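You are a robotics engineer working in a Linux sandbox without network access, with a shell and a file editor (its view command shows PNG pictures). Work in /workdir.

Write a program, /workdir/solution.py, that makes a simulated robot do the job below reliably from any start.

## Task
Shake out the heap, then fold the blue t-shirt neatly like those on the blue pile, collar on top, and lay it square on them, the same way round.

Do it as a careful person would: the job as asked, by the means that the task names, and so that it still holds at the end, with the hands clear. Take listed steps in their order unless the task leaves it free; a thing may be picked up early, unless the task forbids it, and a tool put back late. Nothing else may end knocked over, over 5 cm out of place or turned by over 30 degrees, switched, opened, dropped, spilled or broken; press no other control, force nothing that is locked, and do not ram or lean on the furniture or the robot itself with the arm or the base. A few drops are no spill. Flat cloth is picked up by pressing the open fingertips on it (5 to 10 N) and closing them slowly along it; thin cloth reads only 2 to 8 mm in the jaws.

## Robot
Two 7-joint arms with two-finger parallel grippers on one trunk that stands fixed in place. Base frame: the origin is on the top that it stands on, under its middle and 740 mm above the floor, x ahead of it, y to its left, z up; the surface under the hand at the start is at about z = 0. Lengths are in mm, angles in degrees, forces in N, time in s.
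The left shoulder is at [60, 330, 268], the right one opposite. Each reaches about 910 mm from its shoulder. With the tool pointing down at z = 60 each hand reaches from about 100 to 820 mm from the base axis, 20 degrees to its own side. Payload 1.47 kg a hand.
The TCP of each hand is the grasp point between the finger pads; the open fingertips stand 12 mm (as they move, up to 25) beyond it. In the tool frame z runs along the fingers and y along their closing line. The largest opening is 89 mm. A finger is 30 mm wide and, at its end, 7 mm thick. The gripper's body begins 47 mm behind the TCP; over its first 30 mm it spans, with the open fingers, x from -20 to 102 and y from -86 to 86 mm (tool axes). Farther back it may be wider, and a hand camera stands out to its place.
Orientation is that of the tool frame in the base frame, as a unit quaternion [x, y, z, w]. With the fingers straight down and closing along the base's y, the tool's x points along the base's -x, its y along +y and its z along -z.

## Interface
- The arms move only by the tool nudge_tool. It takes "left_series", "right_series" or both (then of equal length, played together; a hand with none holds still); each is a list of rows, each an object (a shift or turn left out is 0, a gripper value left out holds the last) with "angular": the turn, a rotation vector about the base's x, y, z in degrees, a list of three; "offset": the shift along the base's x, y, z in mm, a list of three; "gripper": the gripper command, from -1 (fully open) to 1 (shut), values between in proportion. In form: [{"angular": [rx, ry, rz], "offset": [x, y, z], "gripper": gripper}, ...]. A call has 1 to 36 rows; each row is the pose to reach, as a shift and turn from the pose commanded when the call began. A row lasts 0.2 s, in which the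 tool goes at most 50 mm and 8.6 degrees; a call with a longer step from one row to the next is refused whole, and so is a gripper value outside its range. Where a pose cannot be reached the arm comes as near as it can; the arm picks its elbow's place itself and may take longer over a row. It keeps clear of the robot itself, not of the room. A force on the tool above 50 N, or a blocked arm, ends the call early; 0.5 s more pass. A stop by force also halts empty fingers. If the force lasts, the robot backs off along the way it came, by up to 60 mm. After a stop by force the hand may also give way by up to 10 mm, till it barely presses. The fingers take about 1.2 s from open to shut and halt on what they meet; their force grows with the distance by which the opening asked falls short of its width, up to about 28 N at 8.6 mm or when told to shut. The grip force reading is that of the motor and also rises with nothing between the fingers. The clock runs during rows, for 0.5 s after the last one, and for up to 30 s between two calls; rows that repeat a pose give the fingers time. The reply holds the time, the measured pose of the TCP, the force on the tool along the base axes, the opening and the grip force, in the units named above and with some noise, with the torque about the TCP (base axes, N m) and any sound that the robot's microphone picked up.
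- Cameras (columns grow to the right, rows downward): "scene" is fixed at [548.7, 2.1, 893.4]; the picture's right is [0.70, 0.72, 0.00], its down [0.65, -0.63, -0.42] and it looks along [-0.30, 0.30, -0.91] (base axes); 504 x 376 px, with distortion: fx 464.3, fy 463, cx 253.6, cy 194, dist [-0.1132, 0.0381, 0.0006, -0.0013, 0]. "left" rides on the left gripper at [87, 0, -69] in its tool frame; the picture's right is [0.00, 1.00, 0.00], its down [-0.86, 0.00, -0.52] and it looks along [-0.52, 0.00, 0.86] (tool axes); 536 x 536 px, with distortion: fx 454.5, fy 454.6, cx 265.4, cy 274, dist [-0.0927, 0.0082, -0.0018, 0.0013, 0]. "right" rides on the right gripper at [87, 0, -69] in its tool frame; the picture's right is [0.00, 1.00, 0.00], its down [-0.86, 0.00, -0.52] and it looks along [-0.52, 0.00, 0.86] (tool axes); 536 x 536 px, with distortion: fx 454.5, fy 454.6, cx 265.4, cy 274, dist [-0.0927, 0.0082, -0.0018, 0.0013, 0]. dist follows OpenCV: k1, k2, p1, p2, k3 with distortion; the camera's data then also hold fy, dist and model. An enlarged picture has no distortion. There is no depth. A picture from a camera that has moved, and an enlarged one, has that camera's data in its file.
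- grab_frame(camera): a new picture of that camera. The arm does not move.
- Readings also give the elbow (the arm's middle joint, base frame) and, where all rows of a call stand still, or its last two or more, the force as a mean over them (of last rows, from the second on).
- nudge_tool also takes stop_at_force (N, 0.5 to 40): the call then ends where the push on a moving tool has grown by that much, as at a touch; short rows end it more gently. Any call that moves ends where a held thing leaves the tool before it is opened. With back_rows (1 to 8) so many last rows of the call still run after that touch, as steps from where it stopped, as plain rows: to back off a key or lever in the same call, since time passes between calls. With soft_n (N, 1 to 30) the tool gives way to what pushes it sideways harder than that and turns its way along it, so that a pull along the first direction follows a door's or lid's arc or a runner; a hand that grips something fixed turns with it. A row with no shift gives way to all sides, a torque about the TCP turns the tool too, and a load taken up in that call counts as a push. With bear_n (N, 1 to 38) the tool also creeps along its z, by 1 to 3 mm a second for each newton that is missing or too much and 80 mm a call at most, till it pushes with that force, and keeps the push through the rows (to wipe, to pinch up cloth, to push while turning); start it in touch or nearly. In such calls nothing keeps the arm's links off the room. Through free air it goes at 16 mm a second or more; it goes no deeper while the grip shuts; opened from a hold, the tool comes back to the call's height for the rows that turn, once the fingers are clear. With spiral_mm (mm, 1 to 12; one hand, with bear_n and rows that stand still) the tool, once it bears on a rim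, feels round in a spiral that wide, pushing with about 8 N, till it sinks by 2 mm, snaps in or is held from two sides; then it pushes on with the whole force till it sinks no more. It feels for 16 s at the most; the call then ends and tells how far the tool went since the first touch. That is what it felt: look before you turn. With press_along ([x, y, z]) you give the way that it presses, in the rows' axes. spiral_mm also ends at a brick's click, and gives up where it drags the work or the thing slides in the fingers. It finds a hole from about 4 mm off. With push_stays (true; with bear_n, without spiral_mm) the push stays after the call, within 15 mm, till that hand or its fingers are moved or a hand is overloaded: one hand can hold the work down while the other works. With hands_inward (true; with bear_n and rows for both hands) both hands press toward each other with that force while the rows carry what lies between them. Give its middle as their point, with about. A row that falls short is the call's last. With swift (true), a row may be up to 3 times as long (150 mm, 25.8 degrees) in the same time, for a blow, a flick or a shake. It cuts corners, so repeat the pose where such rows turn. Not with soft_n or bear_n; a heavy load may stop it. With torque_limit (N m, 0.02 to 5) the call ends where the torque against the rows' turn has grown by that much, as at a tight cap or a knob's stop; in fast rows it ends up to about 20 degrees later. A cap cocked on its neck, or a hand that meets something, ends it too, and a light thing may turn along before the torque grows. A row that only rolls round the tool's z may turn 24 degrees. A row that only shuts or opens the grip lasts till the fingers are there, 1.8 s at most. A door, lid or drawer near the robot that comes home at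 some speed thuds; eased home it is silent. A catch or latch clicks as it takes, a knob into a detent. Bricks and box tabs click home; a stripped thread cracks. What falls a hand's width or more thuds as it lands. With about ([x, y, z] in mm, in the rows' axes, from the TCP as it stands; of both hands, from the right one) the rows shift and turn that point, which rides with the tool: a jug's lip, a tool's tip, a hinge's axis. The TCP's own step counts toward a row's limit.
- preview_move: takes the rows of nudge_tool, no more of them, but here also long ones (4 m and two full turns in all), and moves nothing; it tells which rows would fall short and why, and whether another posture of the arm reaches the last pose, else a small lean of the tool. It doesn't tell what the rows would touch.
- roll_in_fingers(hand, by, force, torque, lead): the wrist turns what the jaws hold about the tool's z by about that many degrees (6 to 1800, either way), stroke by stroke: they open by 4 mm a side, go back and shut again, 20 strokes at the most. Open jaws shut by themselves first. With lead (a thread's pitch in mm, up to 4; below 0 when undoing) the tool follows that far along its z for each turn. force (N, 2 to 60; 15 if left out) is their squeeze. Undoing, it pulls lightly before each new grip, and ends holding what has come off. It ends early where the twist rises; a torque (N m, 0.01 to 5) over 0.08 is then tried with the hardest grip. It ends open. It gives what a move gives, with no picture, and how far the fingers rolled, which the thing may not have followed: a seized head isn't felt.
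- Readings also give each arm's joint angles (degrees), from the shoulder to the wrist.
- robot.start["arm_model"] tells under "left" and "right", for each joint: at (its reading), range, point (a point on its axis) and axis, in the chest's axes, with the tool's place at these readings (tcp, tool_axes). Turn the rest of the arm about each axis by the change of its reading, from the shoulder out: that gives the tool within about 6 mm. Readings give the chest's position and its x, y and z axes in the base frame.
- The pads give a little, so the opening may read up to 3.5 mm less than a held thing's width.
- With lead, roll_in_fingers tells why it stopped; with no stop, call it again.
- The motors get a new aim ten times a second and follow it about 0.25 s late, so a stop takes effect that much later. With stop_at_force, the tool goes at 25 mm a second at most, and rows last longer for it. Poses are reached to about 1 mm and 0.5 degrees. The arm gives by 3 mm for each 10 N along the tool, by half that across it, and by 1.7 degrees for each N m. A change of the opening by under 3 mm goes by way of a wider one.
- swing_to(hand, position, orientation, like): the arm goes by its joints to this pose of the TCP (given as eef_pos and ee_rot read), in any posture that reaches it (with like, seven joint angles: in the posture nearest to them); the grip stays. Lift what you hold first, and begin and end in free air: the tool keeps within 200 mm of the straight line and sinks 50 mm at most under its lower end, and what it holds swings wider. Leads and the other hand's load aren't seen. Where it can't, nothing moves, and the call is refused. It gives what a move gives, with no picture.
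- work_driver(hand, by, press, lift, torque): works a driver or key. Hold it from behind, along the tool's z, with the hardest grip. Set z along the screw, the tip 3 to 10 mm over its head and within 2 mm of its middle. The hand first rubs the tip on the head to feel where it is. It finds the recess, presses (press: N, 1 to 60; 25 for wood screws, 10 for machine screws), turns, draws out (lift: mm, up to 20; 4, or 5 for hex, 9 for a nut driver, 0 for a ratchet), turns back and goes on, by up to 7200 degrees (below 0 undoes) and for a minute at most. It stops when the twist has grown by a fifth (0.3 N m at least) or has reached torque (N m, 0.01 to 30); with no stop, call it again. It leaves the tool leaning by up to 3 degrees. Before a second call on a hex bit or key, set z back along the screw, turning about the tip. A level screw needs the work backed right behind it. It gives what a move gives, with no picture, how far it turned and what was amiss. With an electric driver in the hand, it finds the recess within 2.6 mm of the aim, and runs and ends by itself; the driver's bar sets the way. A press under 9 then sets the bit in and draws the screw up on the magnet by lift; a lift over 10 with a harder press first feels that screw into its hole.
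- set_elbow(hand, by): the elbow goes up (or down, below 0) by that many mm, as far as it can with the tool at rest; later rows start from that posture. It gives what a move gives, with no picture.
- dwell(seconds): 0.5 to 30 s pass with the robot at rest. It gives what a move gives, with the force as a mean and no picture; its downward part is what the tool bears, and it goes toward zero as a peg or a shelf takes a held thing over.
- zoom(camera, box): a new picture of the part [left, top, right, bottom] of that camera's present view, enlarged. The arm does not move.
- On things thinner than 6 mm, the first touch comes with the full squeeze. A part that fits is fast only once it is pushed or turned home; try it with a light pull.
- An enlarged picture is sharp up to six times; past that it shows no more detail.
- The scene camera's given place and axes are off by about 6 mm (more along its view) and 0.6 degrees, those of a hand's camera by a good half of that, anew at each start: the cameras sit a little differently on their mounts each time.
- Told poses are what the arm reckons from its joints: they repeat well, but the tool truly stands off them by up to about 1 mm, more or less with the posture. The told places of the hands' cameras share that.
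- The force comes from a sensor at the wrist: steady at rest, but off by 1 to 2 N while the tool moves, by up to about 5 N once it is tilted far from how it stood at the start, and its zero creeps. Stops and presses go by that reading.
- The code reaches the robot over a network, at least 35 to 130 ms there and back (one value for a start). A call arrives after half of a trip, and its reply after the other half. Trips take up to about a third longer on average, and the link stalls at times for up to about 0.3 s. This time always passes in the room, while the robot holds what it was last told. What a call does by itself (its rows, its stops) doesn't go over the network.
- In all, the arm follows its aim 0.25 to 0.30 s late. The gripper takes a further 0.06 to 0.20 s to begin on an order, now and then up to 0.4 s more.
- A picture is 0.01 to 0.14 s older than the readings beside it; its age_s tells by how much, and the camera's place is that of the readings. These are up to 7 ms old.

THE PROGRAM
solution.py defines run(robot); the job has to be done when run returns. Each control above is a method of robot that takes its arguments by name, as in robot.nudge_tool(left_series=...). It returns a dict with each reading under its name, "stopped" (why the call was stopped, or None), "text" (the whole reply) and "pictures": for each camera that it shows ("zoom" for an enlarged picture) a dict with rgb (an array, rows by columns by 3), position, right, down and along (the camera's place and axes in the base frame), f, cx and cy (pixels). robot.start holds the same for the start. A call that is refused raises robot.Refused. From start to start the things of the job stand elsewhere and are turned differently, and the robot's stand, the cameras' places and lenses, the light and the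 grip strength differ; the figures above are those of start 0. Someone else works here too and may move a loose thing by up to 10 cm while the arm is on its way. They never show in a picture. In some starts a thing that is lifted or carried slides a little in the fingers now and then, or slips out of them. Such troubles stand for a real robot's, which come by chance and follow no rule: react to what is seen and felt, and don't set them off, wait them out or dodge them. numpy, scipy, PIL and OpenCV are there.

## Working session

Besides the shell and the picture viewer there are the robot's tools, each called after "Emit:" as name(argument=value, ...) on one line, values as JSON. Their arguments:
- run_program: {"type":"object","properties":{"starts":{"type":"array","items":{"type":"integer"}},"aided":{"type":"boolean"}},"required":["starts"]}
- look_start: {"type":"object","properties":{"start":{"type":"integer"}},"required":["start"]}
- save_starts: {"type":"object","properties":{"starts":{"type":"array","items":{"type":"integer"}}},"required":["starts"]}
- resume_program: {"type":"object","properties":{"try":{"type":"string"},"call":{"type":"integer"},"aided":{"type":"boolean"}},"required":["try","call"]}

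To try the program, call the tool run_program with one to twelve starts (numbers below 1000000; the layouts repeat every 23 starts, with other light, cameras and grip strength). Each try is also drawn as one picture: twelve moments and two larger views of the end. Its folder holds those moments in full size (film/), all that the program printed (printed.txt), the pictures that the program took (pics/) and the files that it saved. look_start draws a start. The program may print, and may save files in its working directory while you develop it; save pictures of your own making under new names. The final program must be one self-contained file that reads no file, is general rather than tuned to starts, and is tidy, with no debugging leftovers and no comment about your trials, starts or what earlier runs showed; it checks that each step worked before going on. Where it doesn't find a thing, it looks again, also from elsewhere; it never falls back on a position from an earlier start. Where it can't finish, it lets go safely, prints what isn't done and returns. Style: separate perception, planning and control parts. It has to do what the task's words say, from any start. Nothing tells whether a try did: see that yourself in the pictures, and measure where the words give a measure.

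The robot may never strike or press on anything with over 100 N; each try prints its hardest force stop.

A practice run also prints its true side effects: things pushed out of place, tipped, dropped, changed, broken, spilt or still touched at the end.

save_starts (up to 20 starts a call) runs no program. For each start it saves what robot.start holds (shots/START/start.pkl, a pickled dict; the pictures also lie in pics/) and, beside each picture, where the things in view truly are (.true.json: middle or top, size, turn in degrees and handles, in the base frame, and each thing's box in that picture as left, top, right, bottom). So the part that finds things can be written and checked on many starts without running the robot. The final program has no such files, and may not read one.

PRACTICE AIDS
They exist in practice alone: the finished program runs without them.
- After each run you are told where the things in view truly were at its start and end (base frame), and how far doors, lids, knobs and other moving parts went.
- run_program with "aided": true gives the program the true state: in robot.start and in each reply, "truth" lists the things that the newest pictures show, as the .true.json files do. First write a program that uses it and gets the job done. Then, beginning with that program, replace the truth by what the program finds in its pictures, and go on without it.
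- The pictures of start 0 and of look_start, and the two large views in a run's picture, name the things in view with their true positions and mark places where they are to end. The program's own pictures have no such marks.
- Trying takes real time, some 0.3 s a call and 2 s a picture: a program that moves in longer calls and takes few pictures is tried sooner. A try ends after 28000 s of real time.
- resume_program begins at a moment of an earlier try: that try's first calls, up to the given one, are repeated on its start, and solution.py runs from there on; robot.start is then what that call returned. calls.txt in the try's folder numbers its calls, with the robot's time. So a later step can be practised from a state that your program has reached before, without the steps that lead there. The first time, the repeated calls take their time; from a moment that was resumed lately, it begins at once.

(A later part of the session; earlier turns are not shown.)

View /workdir/view/a.png

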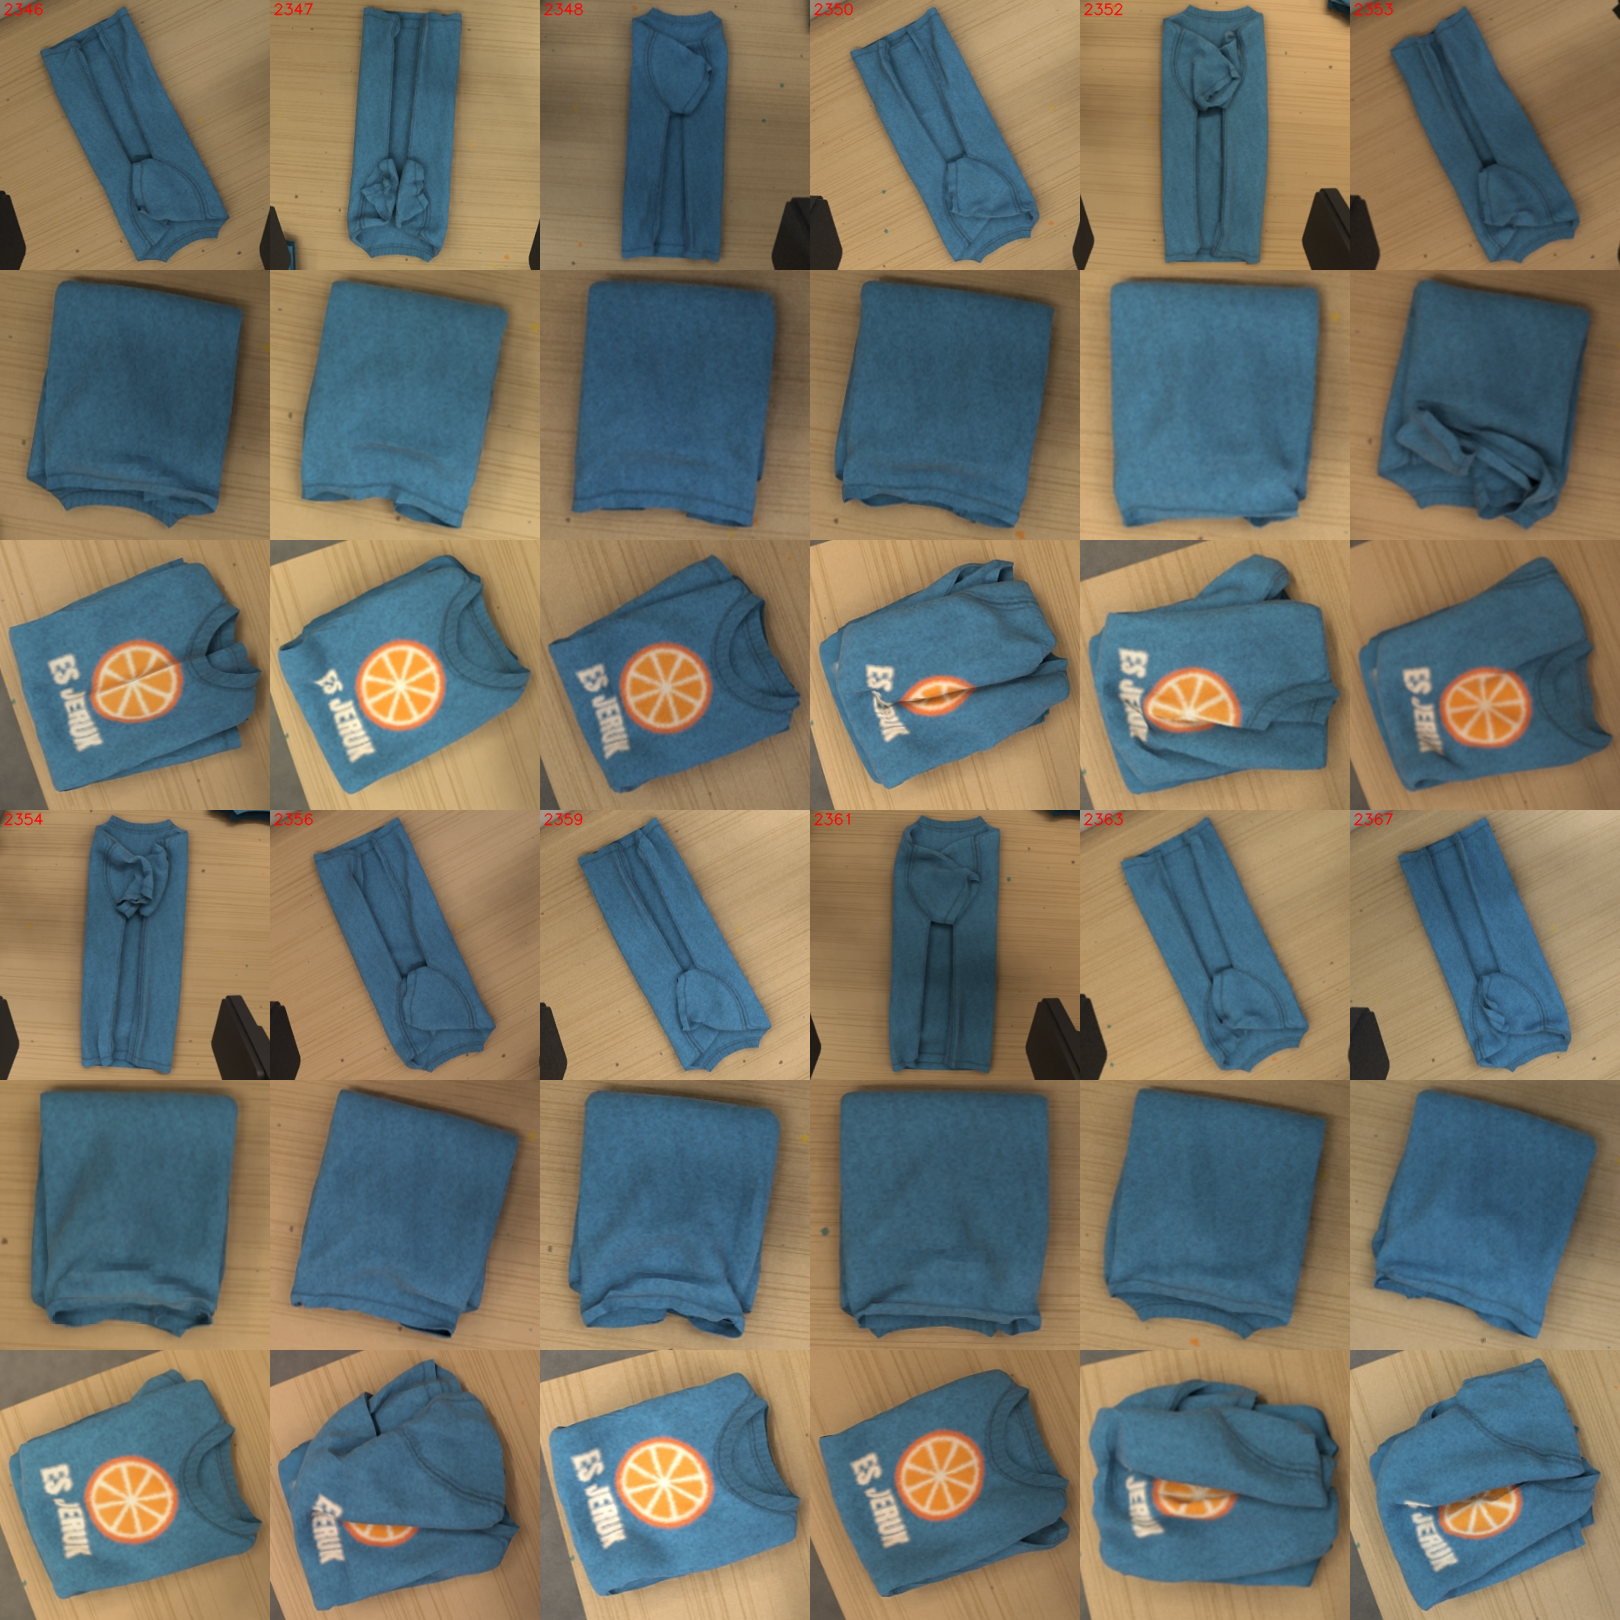

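```bash
cd /workdir/dev; wc -l parts/*; cat parts/a_head*; cat parts/d_cloth*
```

```text
  191 parts/a_head.py
  296 parts/b_perception.py
  272 parts/c_arms.py
  183 parts/d_cloth.py
  143 parts/e_control.py
  403 parts/f_job.py
 1488 total
"""Shake out a heaped t-shirt, fold it and lay it on the pile of folded ones.

Lengths are in mm and angles in degrees, in the robot's base frame. Places on the shirt are given as
(s, t): s runs from the neck toward the hem and t across from the middle line.
"""
import itertools
from dataclasses import dataclass, field, replace

import cv2
import numpy as np
from scipy import ndimage, optimize
from scipy.spatial import cKDTree
from scipy.spatial.transform import Rotation

HANDS = ("left", "right")
OPEN = 89.0
CAMERA_IN_TOOL = np.array([87.0, 0.0, -69.0])
CAMERA_TILT = 31.1

# The t-shirt lying flat: half of its outline from the neck to the hem.
SHIRT_LENGTH = 445.0
SHIRT_HALF_WIDTH = 160.0
HALF_OUTLINE = np.array([(0, 50), (42, 131), (108, 244), (190, 195), (183, 160), (SHIRT_LENGTH, 160)])
OUTLINE = np.vstack([HALF_OUTLINE, HALF_OUTLINE[::-1] * [1, -1]])


class Setback(Exception):
    """A step did not work; the job goes on from a new look."""


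# ---------------------------------------------------------------------------------------------------
# Geometry
# ---------------------------------------------------------------------------------------------------

def norm(v):
    return np.linalg.norm(v, axis=-1)


def unit(v):
    return np.asarray(v, float) / max(norm(v), 1e-9)


def heading(v):
    return float(np.degrees(np.arctan2(v[1], v[0])))


def direction(angle):
    return np.stack([np.cos(np.radians(angle)), np.sin(np.radians(angle))], -1)


def wrap(angle):
    return (angle + 180.0) % 360.0 - 180.0


def other(hand):
    return HANDS[1 - HANDS.index(hand)]


def lifted(xy, z):
    xy = np.asarray(xy, float)
    return np.concatenate([xy, np.full(xy.shape[:-1] + (1,), float(z))], -1)


def densify(polygon, step):
    """Points along a closed polygon, at most step apart."""
    sides = zip(polygon, np.roll(polygon, -1, 0))
    return np.vstack([np.linspace(a, b, int(norm(b - a) / step) + 1, endpoint=False) for a, b in sides])


def surroundings(points, margin):
    """Points round the convex hull of the given ones, a margin away from it."""
    grown = (points[:, None] + margin * direction(np.arange(0, 360, 45))).reshape(-1, 2).astype(np.float32)
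    return densify(cv2.approxPolyDP(cv2.convexHull(grown), 5, True)[:, 0].astype(float), 50)


@dataclass
class Frame:
    """Axes on the table: s along the angle, t to the left of it."""
    origin: np.ndarray
    angle: float

    @property
    def along(self):
        return direction(self.angle)

    @property
    def across(self):
        return direction(self.angle + 90.0)

    def at(self, s, t):
        return self.origin + s * self.along + t * self.across

    def world(self, points):
        return self.origin + np.asarray(points, float) @ np.array([self.along, self.across])

    def local(self, points):
        return (np.asarray(points, float) - self.origin) @ np.array([self.along, self.across]).T


@dataclass
class Box:
    """A rectangle on the table: from the frame's origin along s, and to both sides of it."""
    frame: Frame
    length: float
    width: float
    height: float = 0.0

    @property
    def centre(self):
        return self.frame.at(self.length / 2, 0)

    def corners(self, margin=0.0):
        a, b, t = -margin, self.length + margin, self.width / 2 + margin
        return self.frame.world([(a, -t), (b, -t), (b, t), (a, t)])

    def distance(self, points):
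        """How far the points lie outside (below zero: inside)."""
        over = np.abs(self.frame.local(points) - [self.length / 2, 0]) - [self.length / 2, self.width / 2]
        return norm(np.maximum(over, 0)) + np.minimum(over.max(-1), 0)


@dataclass
class Spheres:
    """A body roughly filled with spheres."""
    centres: np.ndarray
    radii: np.ndarray

    @staticmethod
    def join(parts):
        return Spheres(np.vstack([p.centres for p in parts]), np.concatenate([p.radii for p in parts]))

    def gap_to(self, body):
        return float((norm(self.centres[:, None] - body.centres) - self.radii[:, None] - body.radii).min())

    def gap_to_sight(self, eye, points):
        """For each point, how far the line of sight to it passes the spheres."""
        rays, centres = points - eye, self.centres - eye
        length2 = (rays ** 2).sum(-1)[..., None]
        inner = rays @ centres.T
        share = np.clip(inner / length2, 0, 1)
        distance2 = (centres ** 2).sum(-1) - 2 * share * inner + share ** 2 * length2
        return (np.sqrt(np.maximum(distance2, 0)) - self.radii).min(-1)


@dataclass
class Pose:
    """A hand's pose: its TCP, its turn about the vertical, how far its fingers lean and how far they open."""
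    position: np.ndarray
    yaw: float
    gap: float
    lean: np.ndarray = field(default_factory=lambda: np.zeros(2))

    @staticmethod
    def of(position, axes, gap, near_yaw):
        lean = np.degrees(np.arccos(np.clip(-axes[2, 2], -1, 1))) * unit(axes[:2, 2])
        return Pose(position, near_yaw + wrap(heading(-tilt(lean).T @ axes[:, 0]) - near_yaw), gap, lean)

    @property
    def axes(self):
        return tilt(self.lean) @ turn_matrix([0, 0, np.radians(self.yaw)]) @ np.diag([-1.0, 1.0, -1.0])

    def moved(self, xy=(0, 0), z=0.0, **changes):
        return replace(self, position=self.position + [xy[0], xy[1], z], **changes)

    def toward(self, goal, share):
        pairs = zip((self.position, self.yaw, self.gap, self.lean), (goal.position, goal.yaw, goal.gap, goal.lean))
        return Pose(*(a + (b - a) * share for a, b in pairs))

    def turn_to(self, goal):
        return float(np.hypot(goal.yaw - self.yaw, norm(goal.lean - self.lean)))


def turn_matrix(vector):
    return cv2.Rodrigues(np.array(vector, float))[0]


def turn_vector(matrix):
    return cv2.Rodrigues(matrix)[0].ravel()


def tilt(lean):
    return turn_matrix(np.radians([lean[1], -lean[0], 0.0]))


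def fingertips(xy, z, closing, gap=0.0, lean=(0.0, 0.0)):
    """The pose with the fingertips at a place, closing along a heading. They reach farther as they shut."""
    pose = Pose(lifted(xy, z), closing - 90.0, gap, np.array(lean, float))
    beyond_tcp = np.sqrt(55.0 ** 2 - (gap / 2 - 9.0) ** 2) - 30.0
    return replace(pose, position=pose.position - beyond_tcp * pose.axes[:, 2])


# ---------------------------------------------------------------------------------------------------
# Planning: the cloth
# ---------------------------------------------------------------------------------------------------

PINCH_GAP = 34.0
PINCH_HEIGHT = 6.0
HEM_GRIP = 142.0
SLEEVE_GRIP = 250.0
SHAKES = 0

# Paths of the hands as (s, z) in the frame where the shirt is to lie.
HANG, HANG_SHAKEN = (230, 425), (90, 395)
LAY = [(90, 345), (400, 35), (420, 10)]
RAISE, RAISE_SHAKEN = (230, 475), (90, 445)
FLING = [(270, 465), (-10, 465), (-10, 465), (120, 355), (410, 45), (435, 10)]


@dataclass
class Workplace:
    """Where the shirt is to lie, and on which side of it (+1 or -1 in t) the left hand works."""
    frame: Frame
    left_side: int
    margin: float
    outline: np.ndarray


class WorkplaceFinder:
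    """Rates all places and headings on the table with a quick planar model of the arms."""

    def __init__(self, planner, pile, things):
        self.arms, self.table, self.pile = planner.arms, planner.table, pile
        self.things = cKDTree(np.vstack([things, [(1e4, 1e4)]]))
        middles = np.stack(np.meshgrid(np.arange(100, 700, 20.0), np.arange(-500, 500, 20.0)), -1).reshape(-1, 2)
        middles = middles[self.table.inside(middles) > 200]
        self.angles = np.repeat(np.arange(0, 360, 7.5), len(middles))
        self.origins = np.tile(middles, (48, 1)) - SHIRT_LENGTH / 2 * direction(self.angles)
        self.pile_hand = min(HANDS, key=lambda hand: norm(pile.centre - self.arms[hand].shoulder[:2]))

    def at(self, s, t):
        return self.origins + s * direction(self.angles) + t * direction(self.angles + 90)

    def reach(self, hand, xy, z):
        arm = self.arms[hand]
        base = arm.shoulder[:2]
        radius = norm(xy - base)
        outward = (xy - base) / radius[:, None]
        out, up = radius - arm.wrist_aside, z + 25 + arm.wrist_behind - arm.shoulder[2]
        span = np.hypot(out, up)
        bend = np.arccos(np.clip((arm.upper_arm ** 2 + span ** 2 - arm.forearm ** 2) / (2 * arm.upper_arm * span), -1, 1))
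        elbow = base + outward * (arm.upper_arm * np.cos(np.arctan2(up, out) + bend))[:, None]
        return np.min([arm.upper_arm + arm.forearm - 10 - span, radius - 215,
                       self.table.wall_distance(xy) - 85, self.table.wall_distance(base + outward * out[:, None]) - 125,
                       self.table.wall_distance(elbow) - 120, self.beside(hand, xy, MAST.centres[0, :2]) - 85,
                       norm(xy - MAST.centres[0, :2]) - 125,
                       norm(xy - self.arms[other(hand)].shoulder[:2]) - 170], 0)

    def beside(self, hand, xy, points):
        """How far points lie from the line between a shoulder and its hand."""
        base = self.arms[hand].shoulder[:2]
        share = np.clip(((points - base) * (xy - base)).sum(-1) / norm(xy - base) ** 2, 0, 1)
        return norm(base + share[:, None] * (xy - base) - points)

    def both(self, left, right, z):
        """The margin with the two hands at (s, t) places, their arms not crossed."""
        left, right = self.at(*left), self.at(*right)
        apart = np.minimum(self.beside("left", left, right), self.beside("right", right, left))
        (lx, ly), (rx, ry) = (left - self.arms["right"].shoulder[:2]).T, (right - self.arms["right"].shoulder[:2]).T
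        (ax, ay), (bx, by) = (left - self.arms["left"].shoulder[:2]).T, (right - self.arms["left"].shoulder[:2]).T
        crossed = (rx * ly - ry * lx < 0) & (bx * ay - by * ax < 0)
        return np.min([self.reach("left", left, z), self.reach("right", right, z), np.where(crossed, -200, apart - 100)], 0)

    def either(self, moves):
        """The margin of two-handed moves (first place, second place, z), whichever hand takes which."""
        return np.maximum(np.min([self.both(a, b, z) for a, b, z in moves], 0),
                          np.min([self.both(b, a, z) for a, b, z in moves], 0))

    def free(self, outline):
        points = np.array([self.at(s, t) for share in (1, 0.4) for s, t in densify(outline * [1.0, share], 60 / share)])
        posts = [arm.shoulder[:2] for arm in self.arms.values()] + [MAST.centres[0, :2]]
        return np.min([self.table.inside(points) - 10, self.pile.distance(points) - 10,
                       self.things.query(points, distance_upper_bound=150)[0] - 30]
                      + [norm(points - post) - 75 for post in posts], 0).min(0)

    def best(self, outline, margins, half_span, path):
        """The best place with the left hand on either side, the better first; a far worse one is left out."""
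        places, room = [], self.free(outline)
        for side in (1, -1):
            rated = np.array([room] + margins + [self.both((s, side * half_span), (s, -side * half_span), z) for s, z in path])
            i = np.argmin(np.exp(-np.clip(rated, -300, 300) / 15).sum(0))
            frame = Frame(self.origins[i], self.angles[i])
            places.append(Workplace(frame, side, float(rated[:, i].min()), frame.world(outline)))
        places.sort(key=lambda place: -place.margin)
        return [place for place in places if place.margin > min(-10.0, places[0].margin - 10)]

    def for_shaking(self):
        outline = np.array([(120, -170), (430, -260), (430, 260), (120, 170)])
        return self.best(outline, [], SLEEVE_GRIP, [HANG, HANG_SHAKEN] + LAY)

    def for_folding(self):
        margins = [self.reach(self.pile_hand, self.at(225, 0), 0),
                   self.reach(self.pile_hand, self.at(110, 0), 250),
                   self.either([((s, 72), (s, -72), 10) for s in (425, 40)])]
        margins += [self.either([((120, side * 225), (415, side * 150), 0), ((120, -side * 50), (415, 0), 10)])
                    for side in (1, -1)]
        return self.best(OUTLINE, margins, HEM_GRIP, [RAISE, RAISE_SHAKEN] + FLING)


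@dataclass
class Grip:
    """Where to pinch: the place, the heading from the edge into the cloth, the opening and the tips' height."""
    xy: np.ndarray
    inward: float
    gap: float = PINCH_GAP
    z: float = PINCH_HEIGHT
    lean: tuple = (0.0, 0.0)

    def pose(self, xy=None, z=None, turn=0.0, gap=0.0):
        return fingertips(self.xy if xy is None else xy, self.z if z is None else z, self.inward + turn, gap, self.lean)


def approach_steps(grips):
    return [Step(tuple(g.pose(z=HOVER - 20, gap=g.gap) for g in grips)), Step(tuple(g.pose(gap=g.gap) for g in grips))]


def release_steps(last, gap, wipe=(0.0, 0.0)):
    """Open, stroke the edge flat along wipe, and rise."""
    wipe = np.asarray(wipe, float)
    steps = [Step(tuple(p.moved(gap=gap) for p in last.poses), least_rows=3)]
    if wipe.any():
        steps.append(Step(tuple(p.moved(wipe, 15, gap=gap) for p in last.poses)))
    return steps + [Step(tuple(p.moved(1.5 * wipe, max(90, HOVER - p.position[2]), gap=gap) for p in last.poses))]


class Carry:
    """Poses of two grips, the left hand's first, that hold the shirt between them across a workplace."""

    def __init__(self, grips, place):
        self.grips, self.place = grips, place
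        line = grips[0].xy - grips[1].xy
        self.middle, self.half = grips[0].xy - line / 2, norm(line) / 2
        self.line = 90 + wrap(heading(line) - 90)
        self.turn = 90 + wrap(place.frame.angle + 90 * place.left_side - 90) - self.line

    def step(self, middle, z, share=1.0, **options):
        arm = self.half * direction(self.line + share * self.turn)
        return Step(tuple(g.pose(middle + sign * arm, z, share * self.turn) for g, sign in zip(self.grips, (1, -1))),
                    **options)

    def through(self, path, **options):
        return [self.step(self.place.frame.at(s, 0), z, **options) for s, z in path]

    def shake(self, rest, shaken, times=3):
        return self.through([shaken, shaken, rest, rest] * times, pace=149.0, swift=True)


def fold_steps(grips, travels, landing):
    """Carry pinched edges inward by their travels, on arcs about the fold line."""
    steps = []
    for angle in (30, 60, 90, 120, 150, 170, 180):
        poses = []
        for grip, travel in zip(grips, travels):
            ahead = 14 + (travel - 14) * (1 - np.cos(np.radians(angle))) / 2
            rise = (travel - 6) / 2 * np.sin(np.radians(angle)) * (0.85 if travel > 200 else 1.0)
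            poses.append(grip.pose(grip.xy + ahead * direction(grip.inward), rise + landing * angle / 180))
        steps.append(Step(tuple(poses), least_rows=2))
    return steps


def lay_path(length, top):
    return ([(-215, length + 25, 35)] * 3 + [(-195, length - 5, 25), (-120, length - 30, 25), (-30, length - 70, 25),
            (60, top + 75, 25), (length - 45, top + 40, 20), (length - 20, top + 12, 15)])


def transfer_steps(grip, pile, length):
    """Lift a folded shirt by its fold, so that it hangs, and draw it over the pile from the collar's end."""
    turn = wrap(pile.frame.angle - grip.inward)
    top, ahead = pile.height + 8, direction(grip.inward)
    lift = [Step((grip.pose(grip.xy + 15 * ahead, grip.z + 90),), least_rows=4),
            Step((grip.pose(grip.xy + 105 * ahead, length + 30),), least_rows=6)]
    path = lay_path(length, top)
    return lift, [Step((grip.pose(pile.frame.at(s, 0), z, turn),), pace) for s, z, pace in path]
```

```bash
cd /workdir/dev; cat parts/f_job*
```

```text
# ---------------------------------------------------------------------------------------------------
# The job
# ---------------------------------------------------------------------------------------------------

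class Job:
    """Each stage looks at the shirt, does one thing to it and names the stage that comes next."""

    ROUNDS = 40

    def __init__(self, robot):
        self.robot = robot
        self.planner = ArmPlanner(robot.start)
        self.hands = Hands(robot, self.planner)
        self.ground = Ground()
        self.pile = self.region = self.patch = self.frame = self.workplaces = None
        self.shakes = self.flings = 0
        self.open_sides = ()

    def run(self):
        stage = self.survey
        for _ in range(self.ROUNDS):
            try:
                stage = stage()
            except Setback as setback:
                print(f"Setback: {setback}")
                self.let_go()
            if stage is None:
                return True
        return False

    # Looking

    def view(self, region, height=0.0, cell=2.0, **options):
        hand, goals = self.planner.viewpoint(region, self.hands.stances(), **options)
        self.hands.travel(goals)
        self.hands.set_gaps({hand: OPEN})
        shot, half = self.hands.shot(hand), np.ptp(region, axis=0).max() / 2 + 110
        self.ground.add(shot)
        return hand, TopView(shot, (region.min(0) + region.max(0)) / 2, half, height, cell)

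    def look_round(self):
        """Pictures all round, for which only the wrists turn."""
        shots = [self.hands.shot(camera) for camera in ("scene",) + HANDS]
        for hand in HANDS:
            arm, joints = self.planner.arms[hand], self.hands.stances()[hand].joints
            rolls = sorted(wrap(joints[6] + np.array([120.0, 240.0])).clip(-165, 165), key=lambda r: abs(r - joints[6]))
            for roll in rolls:
                self.hands.swing(hand, arm.stance(np.r_[joints[:6], roll]))
                shots.append(self.hands.shot(hand))
        for shot in shots:
            self.ground.add(shot)
        return shots

    def cloth_in(self, view, with_pile=False):
        allowed = self.planner.table.inside(view.xy) > -20
        if self.pile is not None and not with_pile:
            on_top = view.xy + (view.camera[:2] - view.xy) * (self.pile.height - view.height) / (view.camera[2] - view.height)
            allowed &= (self.pile.distance(view.xy) > 18) & (self.pile.distance(on_top) > 18)
        return view.patches(allowed)

    def survey(self):
        shots = self.look_round()
        self.planner.table = find_table(shots)
        print("table", [(round(heading(n)), round(o)) for n, o in self.planner.table.edges], len(self.planner.table.walls))
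        patches = [p for shot in shots for p in self.cloth_in(TopView(shot, (400, 100), 650, 30.0, 2.5))]
        piles = [box for box in map(folded_shirt, patches) if box is not None]
        if not piles:
            piles = [Box(Frame(p.emblem.mean(0) - [110, 0], 0), 220, 220, 30.0)
                     for p in sorted(patches, key=lambda p: -len(p.emblem))[:1] if len(p.emblem) > 100]
        if not piles:
            self.look_elsewhere()
            raise Setback("the pile is not in sight")
        self.pile = piles[0]
        self.measure_pile(with_height=True)
        self.region = self.search(shots)
        return self.spread

    def look_elsewhere(self):
        stances = self.hands.stances()
        for hand in HANDS:
            places = self.planner.resting_places(hand, stances[hand])
            self.hands.travel({hand: places[min(len(places) - 1, 6)]} if places else {})

    def search(self, shots):
        """The region of the largest piece of cloth, other than the pile, that the shots show."""
        patches = [p for shot in shots for p in self.cloth_in(TopView(shot, (400, 100), 650, 10.0, 4.0))]
        if not patches:
            self.look_elsewhere()
            raise Setback("the shirt is not in sight")
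        return surroundings(max(patches, key=lambda p: p.area * (1.0 if p.whole else 0.5)).outline, 35)

    def measure_pile(self, with_height=False):
        for margin in (45, 130):
            hand, view = self.view(densify(self.pile.corners(margin), 50), self.pile.height, 1.5)
            found = [p for p in self.cloth_in(view, with_pile=True) if p.whole and folded_shirt(p)]
            if found:
                break
        else:
            raise Setback("the pile is not where it was")
        patch = min(found, key=lambda p: norm(p.centre - self.pile.centre))
        if with_height:
            patch = self.at_true_height(hand, patch)
        self.pile, self.workplaces = folded_shirt(patch), None
        print("pile", self.pile.centre.round(), round(self.pile.frame.angle, 1), round(self.pile.length), round(self.pile.width), round(self.pile.height))

    def at_true_height(self, hand, patch):
        """The pile's patch redrawn at its own height, which a second view from beside the first gives."""
        def redrawn(shot, height):
            found = self.cloth_in(TopView(shot, patch.centre, 220, height, 1.5), with_pile=True)
            found = [p for p in found if 0.8 < len(p.emblem) / len(patch.emblem) < 1.25]
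            if not found:
                raise Setback("the pile could not be measured")
            return min(found, key=lambda p: norm(p.centre - patch.centre))

        self.hands.follow([Step({hand: self.planner.beside(hand, self.hands.stances(), self.hands.pose(hand))})])
        height = emblem_height(patch, redrawn(self.hands.shot(hand), patch.view.height))
        return redrawn(patch.view.shot, height)

    def shirt(self):
        """The shirt as it lies now."""
        for attempt in range(4):
            if self.patch is not None:
                break
            if self.region is None:
                self.region = self.search(self.look_round())
            patches = self.cloth_in(self.view(self.region, 4.0)[1])
            if not patches:
                self.region = None
            elif patches[0].whole or attempt == 3:
                self.patch, self.region = patches[0], surroundings(patches[0].outline, 35)
            else:
                self.region = surroundings(patches[0].outline, 60)
        if self.patch is None:
            raise Setback("the shirt is not in sight")
        return self.patch

    def places(self):
        """The workplaces for shaking and for folding, on ground that has been seen to be clear."""
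        for _ in range(3 if self.workplaces is None else 0):
            finder = WorkplaceFinder(self.planner, self.pile, self.ground.things(self.planner.table))
            self.workplaces = {"shake": finder.for_shaking(), "fold": finder.for_folding()}
            regions = [surroundings(places[0].outline, 30) for places in self.workplaces.values()]
            print("places", len(self.ground.things(self.planner.table)), [(p.frame.origin.round().tolist(), p.frame.angle, round(p.margin)) for ps in self.workplaces.values() for p in ps], [round(self.ground.share_unseen(r), 2) for r in regions])
            unseen = max(regions, key=self.ground.share_unseen)
            if self.ground.share_unseen(unseen) < 0.12:
                break
            self.view(unseen)
        return self.workplaces

    # Handling

    def best_of(self, options):
        """Of (grips, steps, hands, extra) options, the first that can be done with ease, else the easiest."""
        best = None
        for grips, steps, choices, extra in options:
            plan = self.planner.plan(approach_steps(grips) + steps, self.hands.stances(), choices)
            print("  plan", plan.hands, plan.turns, round(max(plan.margin, -999)))
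            if plan.margin > -8 and (best is None or plan.margin > best[1].margin):
                best = grips, plan, extra
            if plan.margin > 5:
                break
        return best

    def grasp(self, grips, plan):
        """Bring the hands over the grips, see that the cloth is still there, and pinch it."""
        patch, self.patch = self.patch, None
        goals = dict(zip(plan.hands, plan.stances))
        for idle in set(HANDS) - set(plan.hands):
            goals[idle] = self.planner.out_of_the_way(idle, self.hands.stances()[idle], plan.swept.gap_to)
        self.hands.set_gaps({hand: grip.gap for hand, grip in zip(plan.hands, grips)})
        self.hands.travel(goals)
        for hand, grip in zip(plan.hands, grips):
            if differs(patch, TopView(self.hands.shot(hand), grip.xy, 70, patch.view.height), grip.xy):
                self.region = surroundings(patch.outline, 100)
                raise Setback("the cloth has been moved")
        self.hands.take(plan.assign(approach_steps(grips))[1].poses,
                        {hand: grip.inward for hand, grip in zip(plan.hands, grips)})

    def let_go(self):
        """Lower what the hands hold, open them and lift them clear."""
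        self.patch = None
        shut = [hand for hand in HANDS if self.hands.gaps[hand] < 10]
        poses = {hand: self.hands.pose(hand) for hand in shut if self.hands.opening(hand) > Hands.HOLDING}
        try:
            if poses:
                floor = {hand: 45 + self.pile.height * (self.pile.distance(p.position[:2]) < 40) for hand, p in poses.items()}
                self.region = None
                self.hands.follow([Step({hand: p.moved(z=min(0.0, floor[hand] - p.position[2])) for hand, p in poses.items()})])
        except Setback as setback:
            print(f"Setback: {setback}")
        try:
            self.hands.set_gaps({hand: PINCH_GAP for hand in shut})
            self.hands.rise()
        except Setback as setback:
            print(f"Setback: {setback}")

    # Spreading

    def spread(self):
        self.places()
        patch = self.shirt()
        hem = find_hem(patch) if self.shakes else None
        print("spread: area", round(patch.area / 1000), "hem", hem and round(hem[1]), "print", patch.shows_print())
        if hem is None:
            self.shake_out(patch)
        elif not patch.shows_print() and self.lies_flat(patch, hem[0]):
            self.open_sides = (1, -1)
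            return self.fold_side
        else:
            self.fling(patch, *hem)
        return self.spread

    def lies_flat(self, patch, hem):
        length = -hem.local(patch.outline)[:, 0].min()
        self.frame, misfit = fit_shirt(patch, Frame(hem.at(-length, 0), hem.angle))
        sleeves = [sleeve_share(patch, self.frame, side) for side in (1, -1)]
        print("  flat? length", round(length), "misfit", round(misfit, 1), "sleeves", np.round(sleeves, 2), self.frame)
        return misfit < 4.5 and length > SHIRT_LENGTH - 45

    def shake_out(self, patch):
        """Take the cloth by its two ends, draw it taut, shake it and lay it down."""
        axis = np.linalg.eigh(np.cov(patch.points.T))[1][:, 1]
        ends = [Grip(patch.extreme(sign * axis, 12), heading(-sign * axis)) for sign in (1, -1)]
        slack = 60.0 if patch.area < 45000 else 0.0

        def options():
            for place in self.places()["shake"]:
                for grips in (ends, ends[::-1]):
                    carry = Carry(grips, place)
                    lift = [carry.step(carry.middle, 125, 0.0)]
                    carry.half = min(carry.half + slack, SLEEVE_GRIP)
                    lift += carry.through([HANG])
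                    carry.half = SLEEVE_GRIP
                    yield grips, lift + carry.through([HANG, HANG_SHAKEN] + LAY), [HANDS], place

        found = self.best_of(options())
        if found is None:
            return self.drag(ends)
        grips, plan, place = found
        self.grasp(grips, plan)
        carry = Carry(grips, place)
        lift = [carry.step(carry.middle, 125, 0.0)]
        carry.half = min(carry.half + slack, SLEEVE_GRIP)
        self.hands.follow(plan.assign(lift + carry.through([HANG])))
        self.hands.check_hold(HANDS)
        carry.half = SLEEVE_GRIP + 20
        self.hands.follow(plan.assign(carry.through([HANG], pace=20.0)), stop_at_force=3)
        carry.half = min(SLEEVE_GRIP + 5, norm(self.hands.pose("left").position - self.hands.pose("right").position) / 2)
        lay = carry.through(LAY)
        self.hands.follow(plan.assign(carry.shake(HANG, HANG_SHAKEN) + lay))
        self.hands.follow(plan.assign(release_steps(lay[-1], 30.0)))
        self.shakes += 1
        self.region = place.frame.world(densify(np.array([(90, -190), (460, -300), (460, 300), (90, 190)]), 50))

    def drag(self, ends):
        """Draw the end of the cloth that is nearer to the workplace toward it."""
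        middle = self.places()["shake"][0].frame.at(230, 0)
        centre = self.patch.centre

        def options():
            for grip in sorted(ends, key=lambda g: norm(g.xy - middle)):
                way = unit(middle - centre) * np.clip(norm(middle - centre) - 60, 80, 220)
                steps = [Step((grip.pose(z=40),)), Step((grip.pose(grip.xy + way, 30),)), Step((grip.pose(grip.xy + way, 12),))]
                yield [grip], steps, None, (steps, way)

        found = self.best_of(options())
        if found is None:
            raise Setback("the cloth is out of reach")
        grips, plan, (steps, way) = found
        outline = self.patch.outline
        self.grasp(grips, plan)
        self.hands.follow(plan.assign(steps))
        self.hands.follow(plan.assign(release_steps(steps[-1], 30.0)))
        self.region = surroundings(np.vstack([outline, outline + way]), 35)

    def fling(self, patch, hem, width):
        """Take the hem by its corners, shake the shirt and throw it out on its front."""
        corners = {}
        for side in (1, -1):
            t = side * (width / 2 - 18)
            corners[side] = Grip(hem.at(edge_along(patch, hem.at(-60, t), hem.angle) - 60 - 8, t), hem.angle + 180)
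        flip = -1 if patch.shows_print() else 1

        def options():
            for place in self.places()["fold"]:
                grips = [corners[flip * place.left_side], corners[-flip * place.left_side]]
                carry = Carry(grips, place)
                lift = [carry.step(carry.middle, 60, 0.0)]
                carry.half = min(carry.half + 4, HEM_GRIP)
                lift += [carry.step(place.frame.at(RAISE[0], 0), 225, 0.5)] + carry.through([RAISE])
                yield grips, lift + carry.through([RAISE_SHAKEN] + FLING), [HANDS], (place, lift, carry)

        found = self.best_of(options())
        if found is None:
            return self.shake_out(patch)
        grips, plan, (place, lift, carry) = found
        self.grasp(grips, plan)
        self.hands.follow(plan.assign(lift))
        self.hands.check_hold(HANDS)
        self.hands.follow(plan.assign(carry.shake(RAISE, RAISE_SHAKEN, SHAKES)))
        throw = carry.through(FLING, pace=140.0, swift=True)
        self.hands.follow(plan.assign(throw))
        self.hands.follow(plan.assign(release_steps(throw[-1], 30.0)))
        self.flings += 1
        self.region = surroundings(place.frame.world(OUTLINE), 35)

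    # Folding

    def fold_line(self, s):
        """Where a side's fold is to lie: a little narrower toward the hem, so that half stays hidden."""
        return self.pile.width / 2

    def fold_side(self):
        patch = self.shirt()
        self.frame, misfit = fit_shirt(patch, self.frame, self.open_sides)
        print("side: misfit", round(misfit, 1), self.frame)
        if misfit > 8 or patch.shows_print():
            return self.spread
        side, frame = self.open_sides[0], self.frame
        inward = frame.angle - 90 * side
        deep = frame.local(patch.view.xy[patch.depth > 11]) * [1, side]
        upper = deep[deep[:, 0] < 230]
        cuff = upper[upper[:, 1] > upper[:, 1].max() - 8].mean(0)
        s = edge_along(patch, frame.at(300, side * 130), frame.angle) + 300 - 25
        corner = (s, edge_along(patch, frame.at(s, 0), inward + 180) - 10)
        grips = [Grip(frame.at(s, side * t), inward) for s, t in (cuff, corner)]
        steps = fold_steps(grips, [2 * (t - self.fold_line(s)) - slack for (s, t), slack in ((cuff, 26), (corner, 22))], 12.0)
        release = release_steps(steps[-1], 20.0, 20 * direction(inward))
        print("  cuff", np.round(cuff), "corner", np.round(corner))
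        found = self.best_of([(grips, steps + release, None, None)])
        if found is None:
            raise Setback("the side is out of reach")
        self.grasp(grips, found[1])
        self.hands.follow(found[1].assign(steps))
        self.hands.follow(found[1].assign(release))
        self.open_sides = self.open_sides[1:]
        return self.fold_side if self.open_sides else self.fold_half

    def fold_half(self):
        patch = self.shirt()
        strip = fit_box(patch, self.frame.angle)
        frame = self.frame = strip.frame
        print("half: strip", round(strip.length), round(strip.width), "out", round(strip.distance(patch.outline).max()),
              [(s, round(edge_along(patch, frame.at(s, 0), frame.angle + 90)), round(edge_along(patch, frame.at(s, 0), frame.angle - 90))) for s in (60, 130, 200, 300, 400)])
        length = self.pile.length + 4

        def options():
            for t, lean in ((70, 0), (74, 6), (74, 12)):
                ends = [300 + edge_along(patch, frame.at(300, side * (t - 8)), frame.angle) - 8 for side in (1, -1)]
                grips = [Grip(frame.at(s, side * t), frame.angle + 180, z=7.0, lean=-side * lean * frame.across)
                         for s, side in zip(ends, (1, -1))]
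                steps = fold_steps(grips, [2 * (s - length) - 30 for s in ends], 24.0)
                release = release_steps(steps[-1], 20.0, -15 * frame.along)
                yield grips, steps + release, None, (steps, release)

        found = self.best_of(options())
        if found is None:
            raise Setback("the hem is out of reach")
        grips, plan, (steps, release) = found
        print("  grips", [frame.local(g.xy).round() for g in grips])
        self.grasp(grips, plan)
        self.hands.follow(plan.assign(steps))
        self.hands.follow(plan.assign(release))
        self.region = densify(Box(frame, length, strip.width).corners(50), 50)
        return self.transfer

    def transfer(self):
        self.measure_pile()
        patch = self.shirt()
        bundle = fit_box(patch, self.frame.angle)
        print("transfer: bundle", round(bundle.length), round(bundle.width), "out", round(bundle.distance(patch.outline).max()), bundle.frame)
        grip = Grip(bundle.frame.at(bundle.length - 14, 0), bundle.frame.angle + 180, gap=44.0, z=9.0)
        lift, lay = transfer_steps(grip, self.pile, bundle.length)
        release = release_steps(lay[-1], 35.0)
        found = self.best_of([([grip], lift + lay + release, None, None)])
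        if found is None:
            raise Setback("the pile is out of reach")
        plan = found[1]
        self.grasp([grip], plan)
        self.hands.follow(plan.assign(lift + lay[:3]))
        self.hands.check_hold(plan.hands)
        self.hands.follow(plan.assign(lay[3:-1]))
        self.hands.follow(plan.assign(lay[-1:]), stop_at_force=2.5)
        release = release_steps(Step((self.hands.pose(plan.hands[0], lay[-1].poses[0].yaw + plan.turns[0]),)), 35.0)
        plan = replace(plan, turns=(0,))
        self.hands.follow(plan.assign(release))
        return self.inspect

    def inspect(self):
        view = self.view(densify(self.pile.corners(45), 50), self.pile.height + 18, 1.5)[1]
        patch = self.cloth_in(view, with_pile=True)[0]
        box = fit_box(patch, self.pile.frame.angle)
        local = self.pile.frame.local(patch.outline)
        print("inspect: box", round(box.length), round(box.width), round(box.frame.angle - self.pile.frame.angle, 1),
              "s", local[:, 0].min().round(), (local[:, 0].max() - self.pile.length).round(),
              "t", (local[:, 1].min() + self.pile.width / 2).round(), (local[:, 1].max() - self.pile.width / 2).round(),
              "emblem", len(patch.emblem) and self.pile.frame.local(patch.emblem.mean(0)).round())
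        return None


def run(robot):
    if not Job(robot).run():
        print("Not done: the shirt does not lie neatly folded on the pile.")
```

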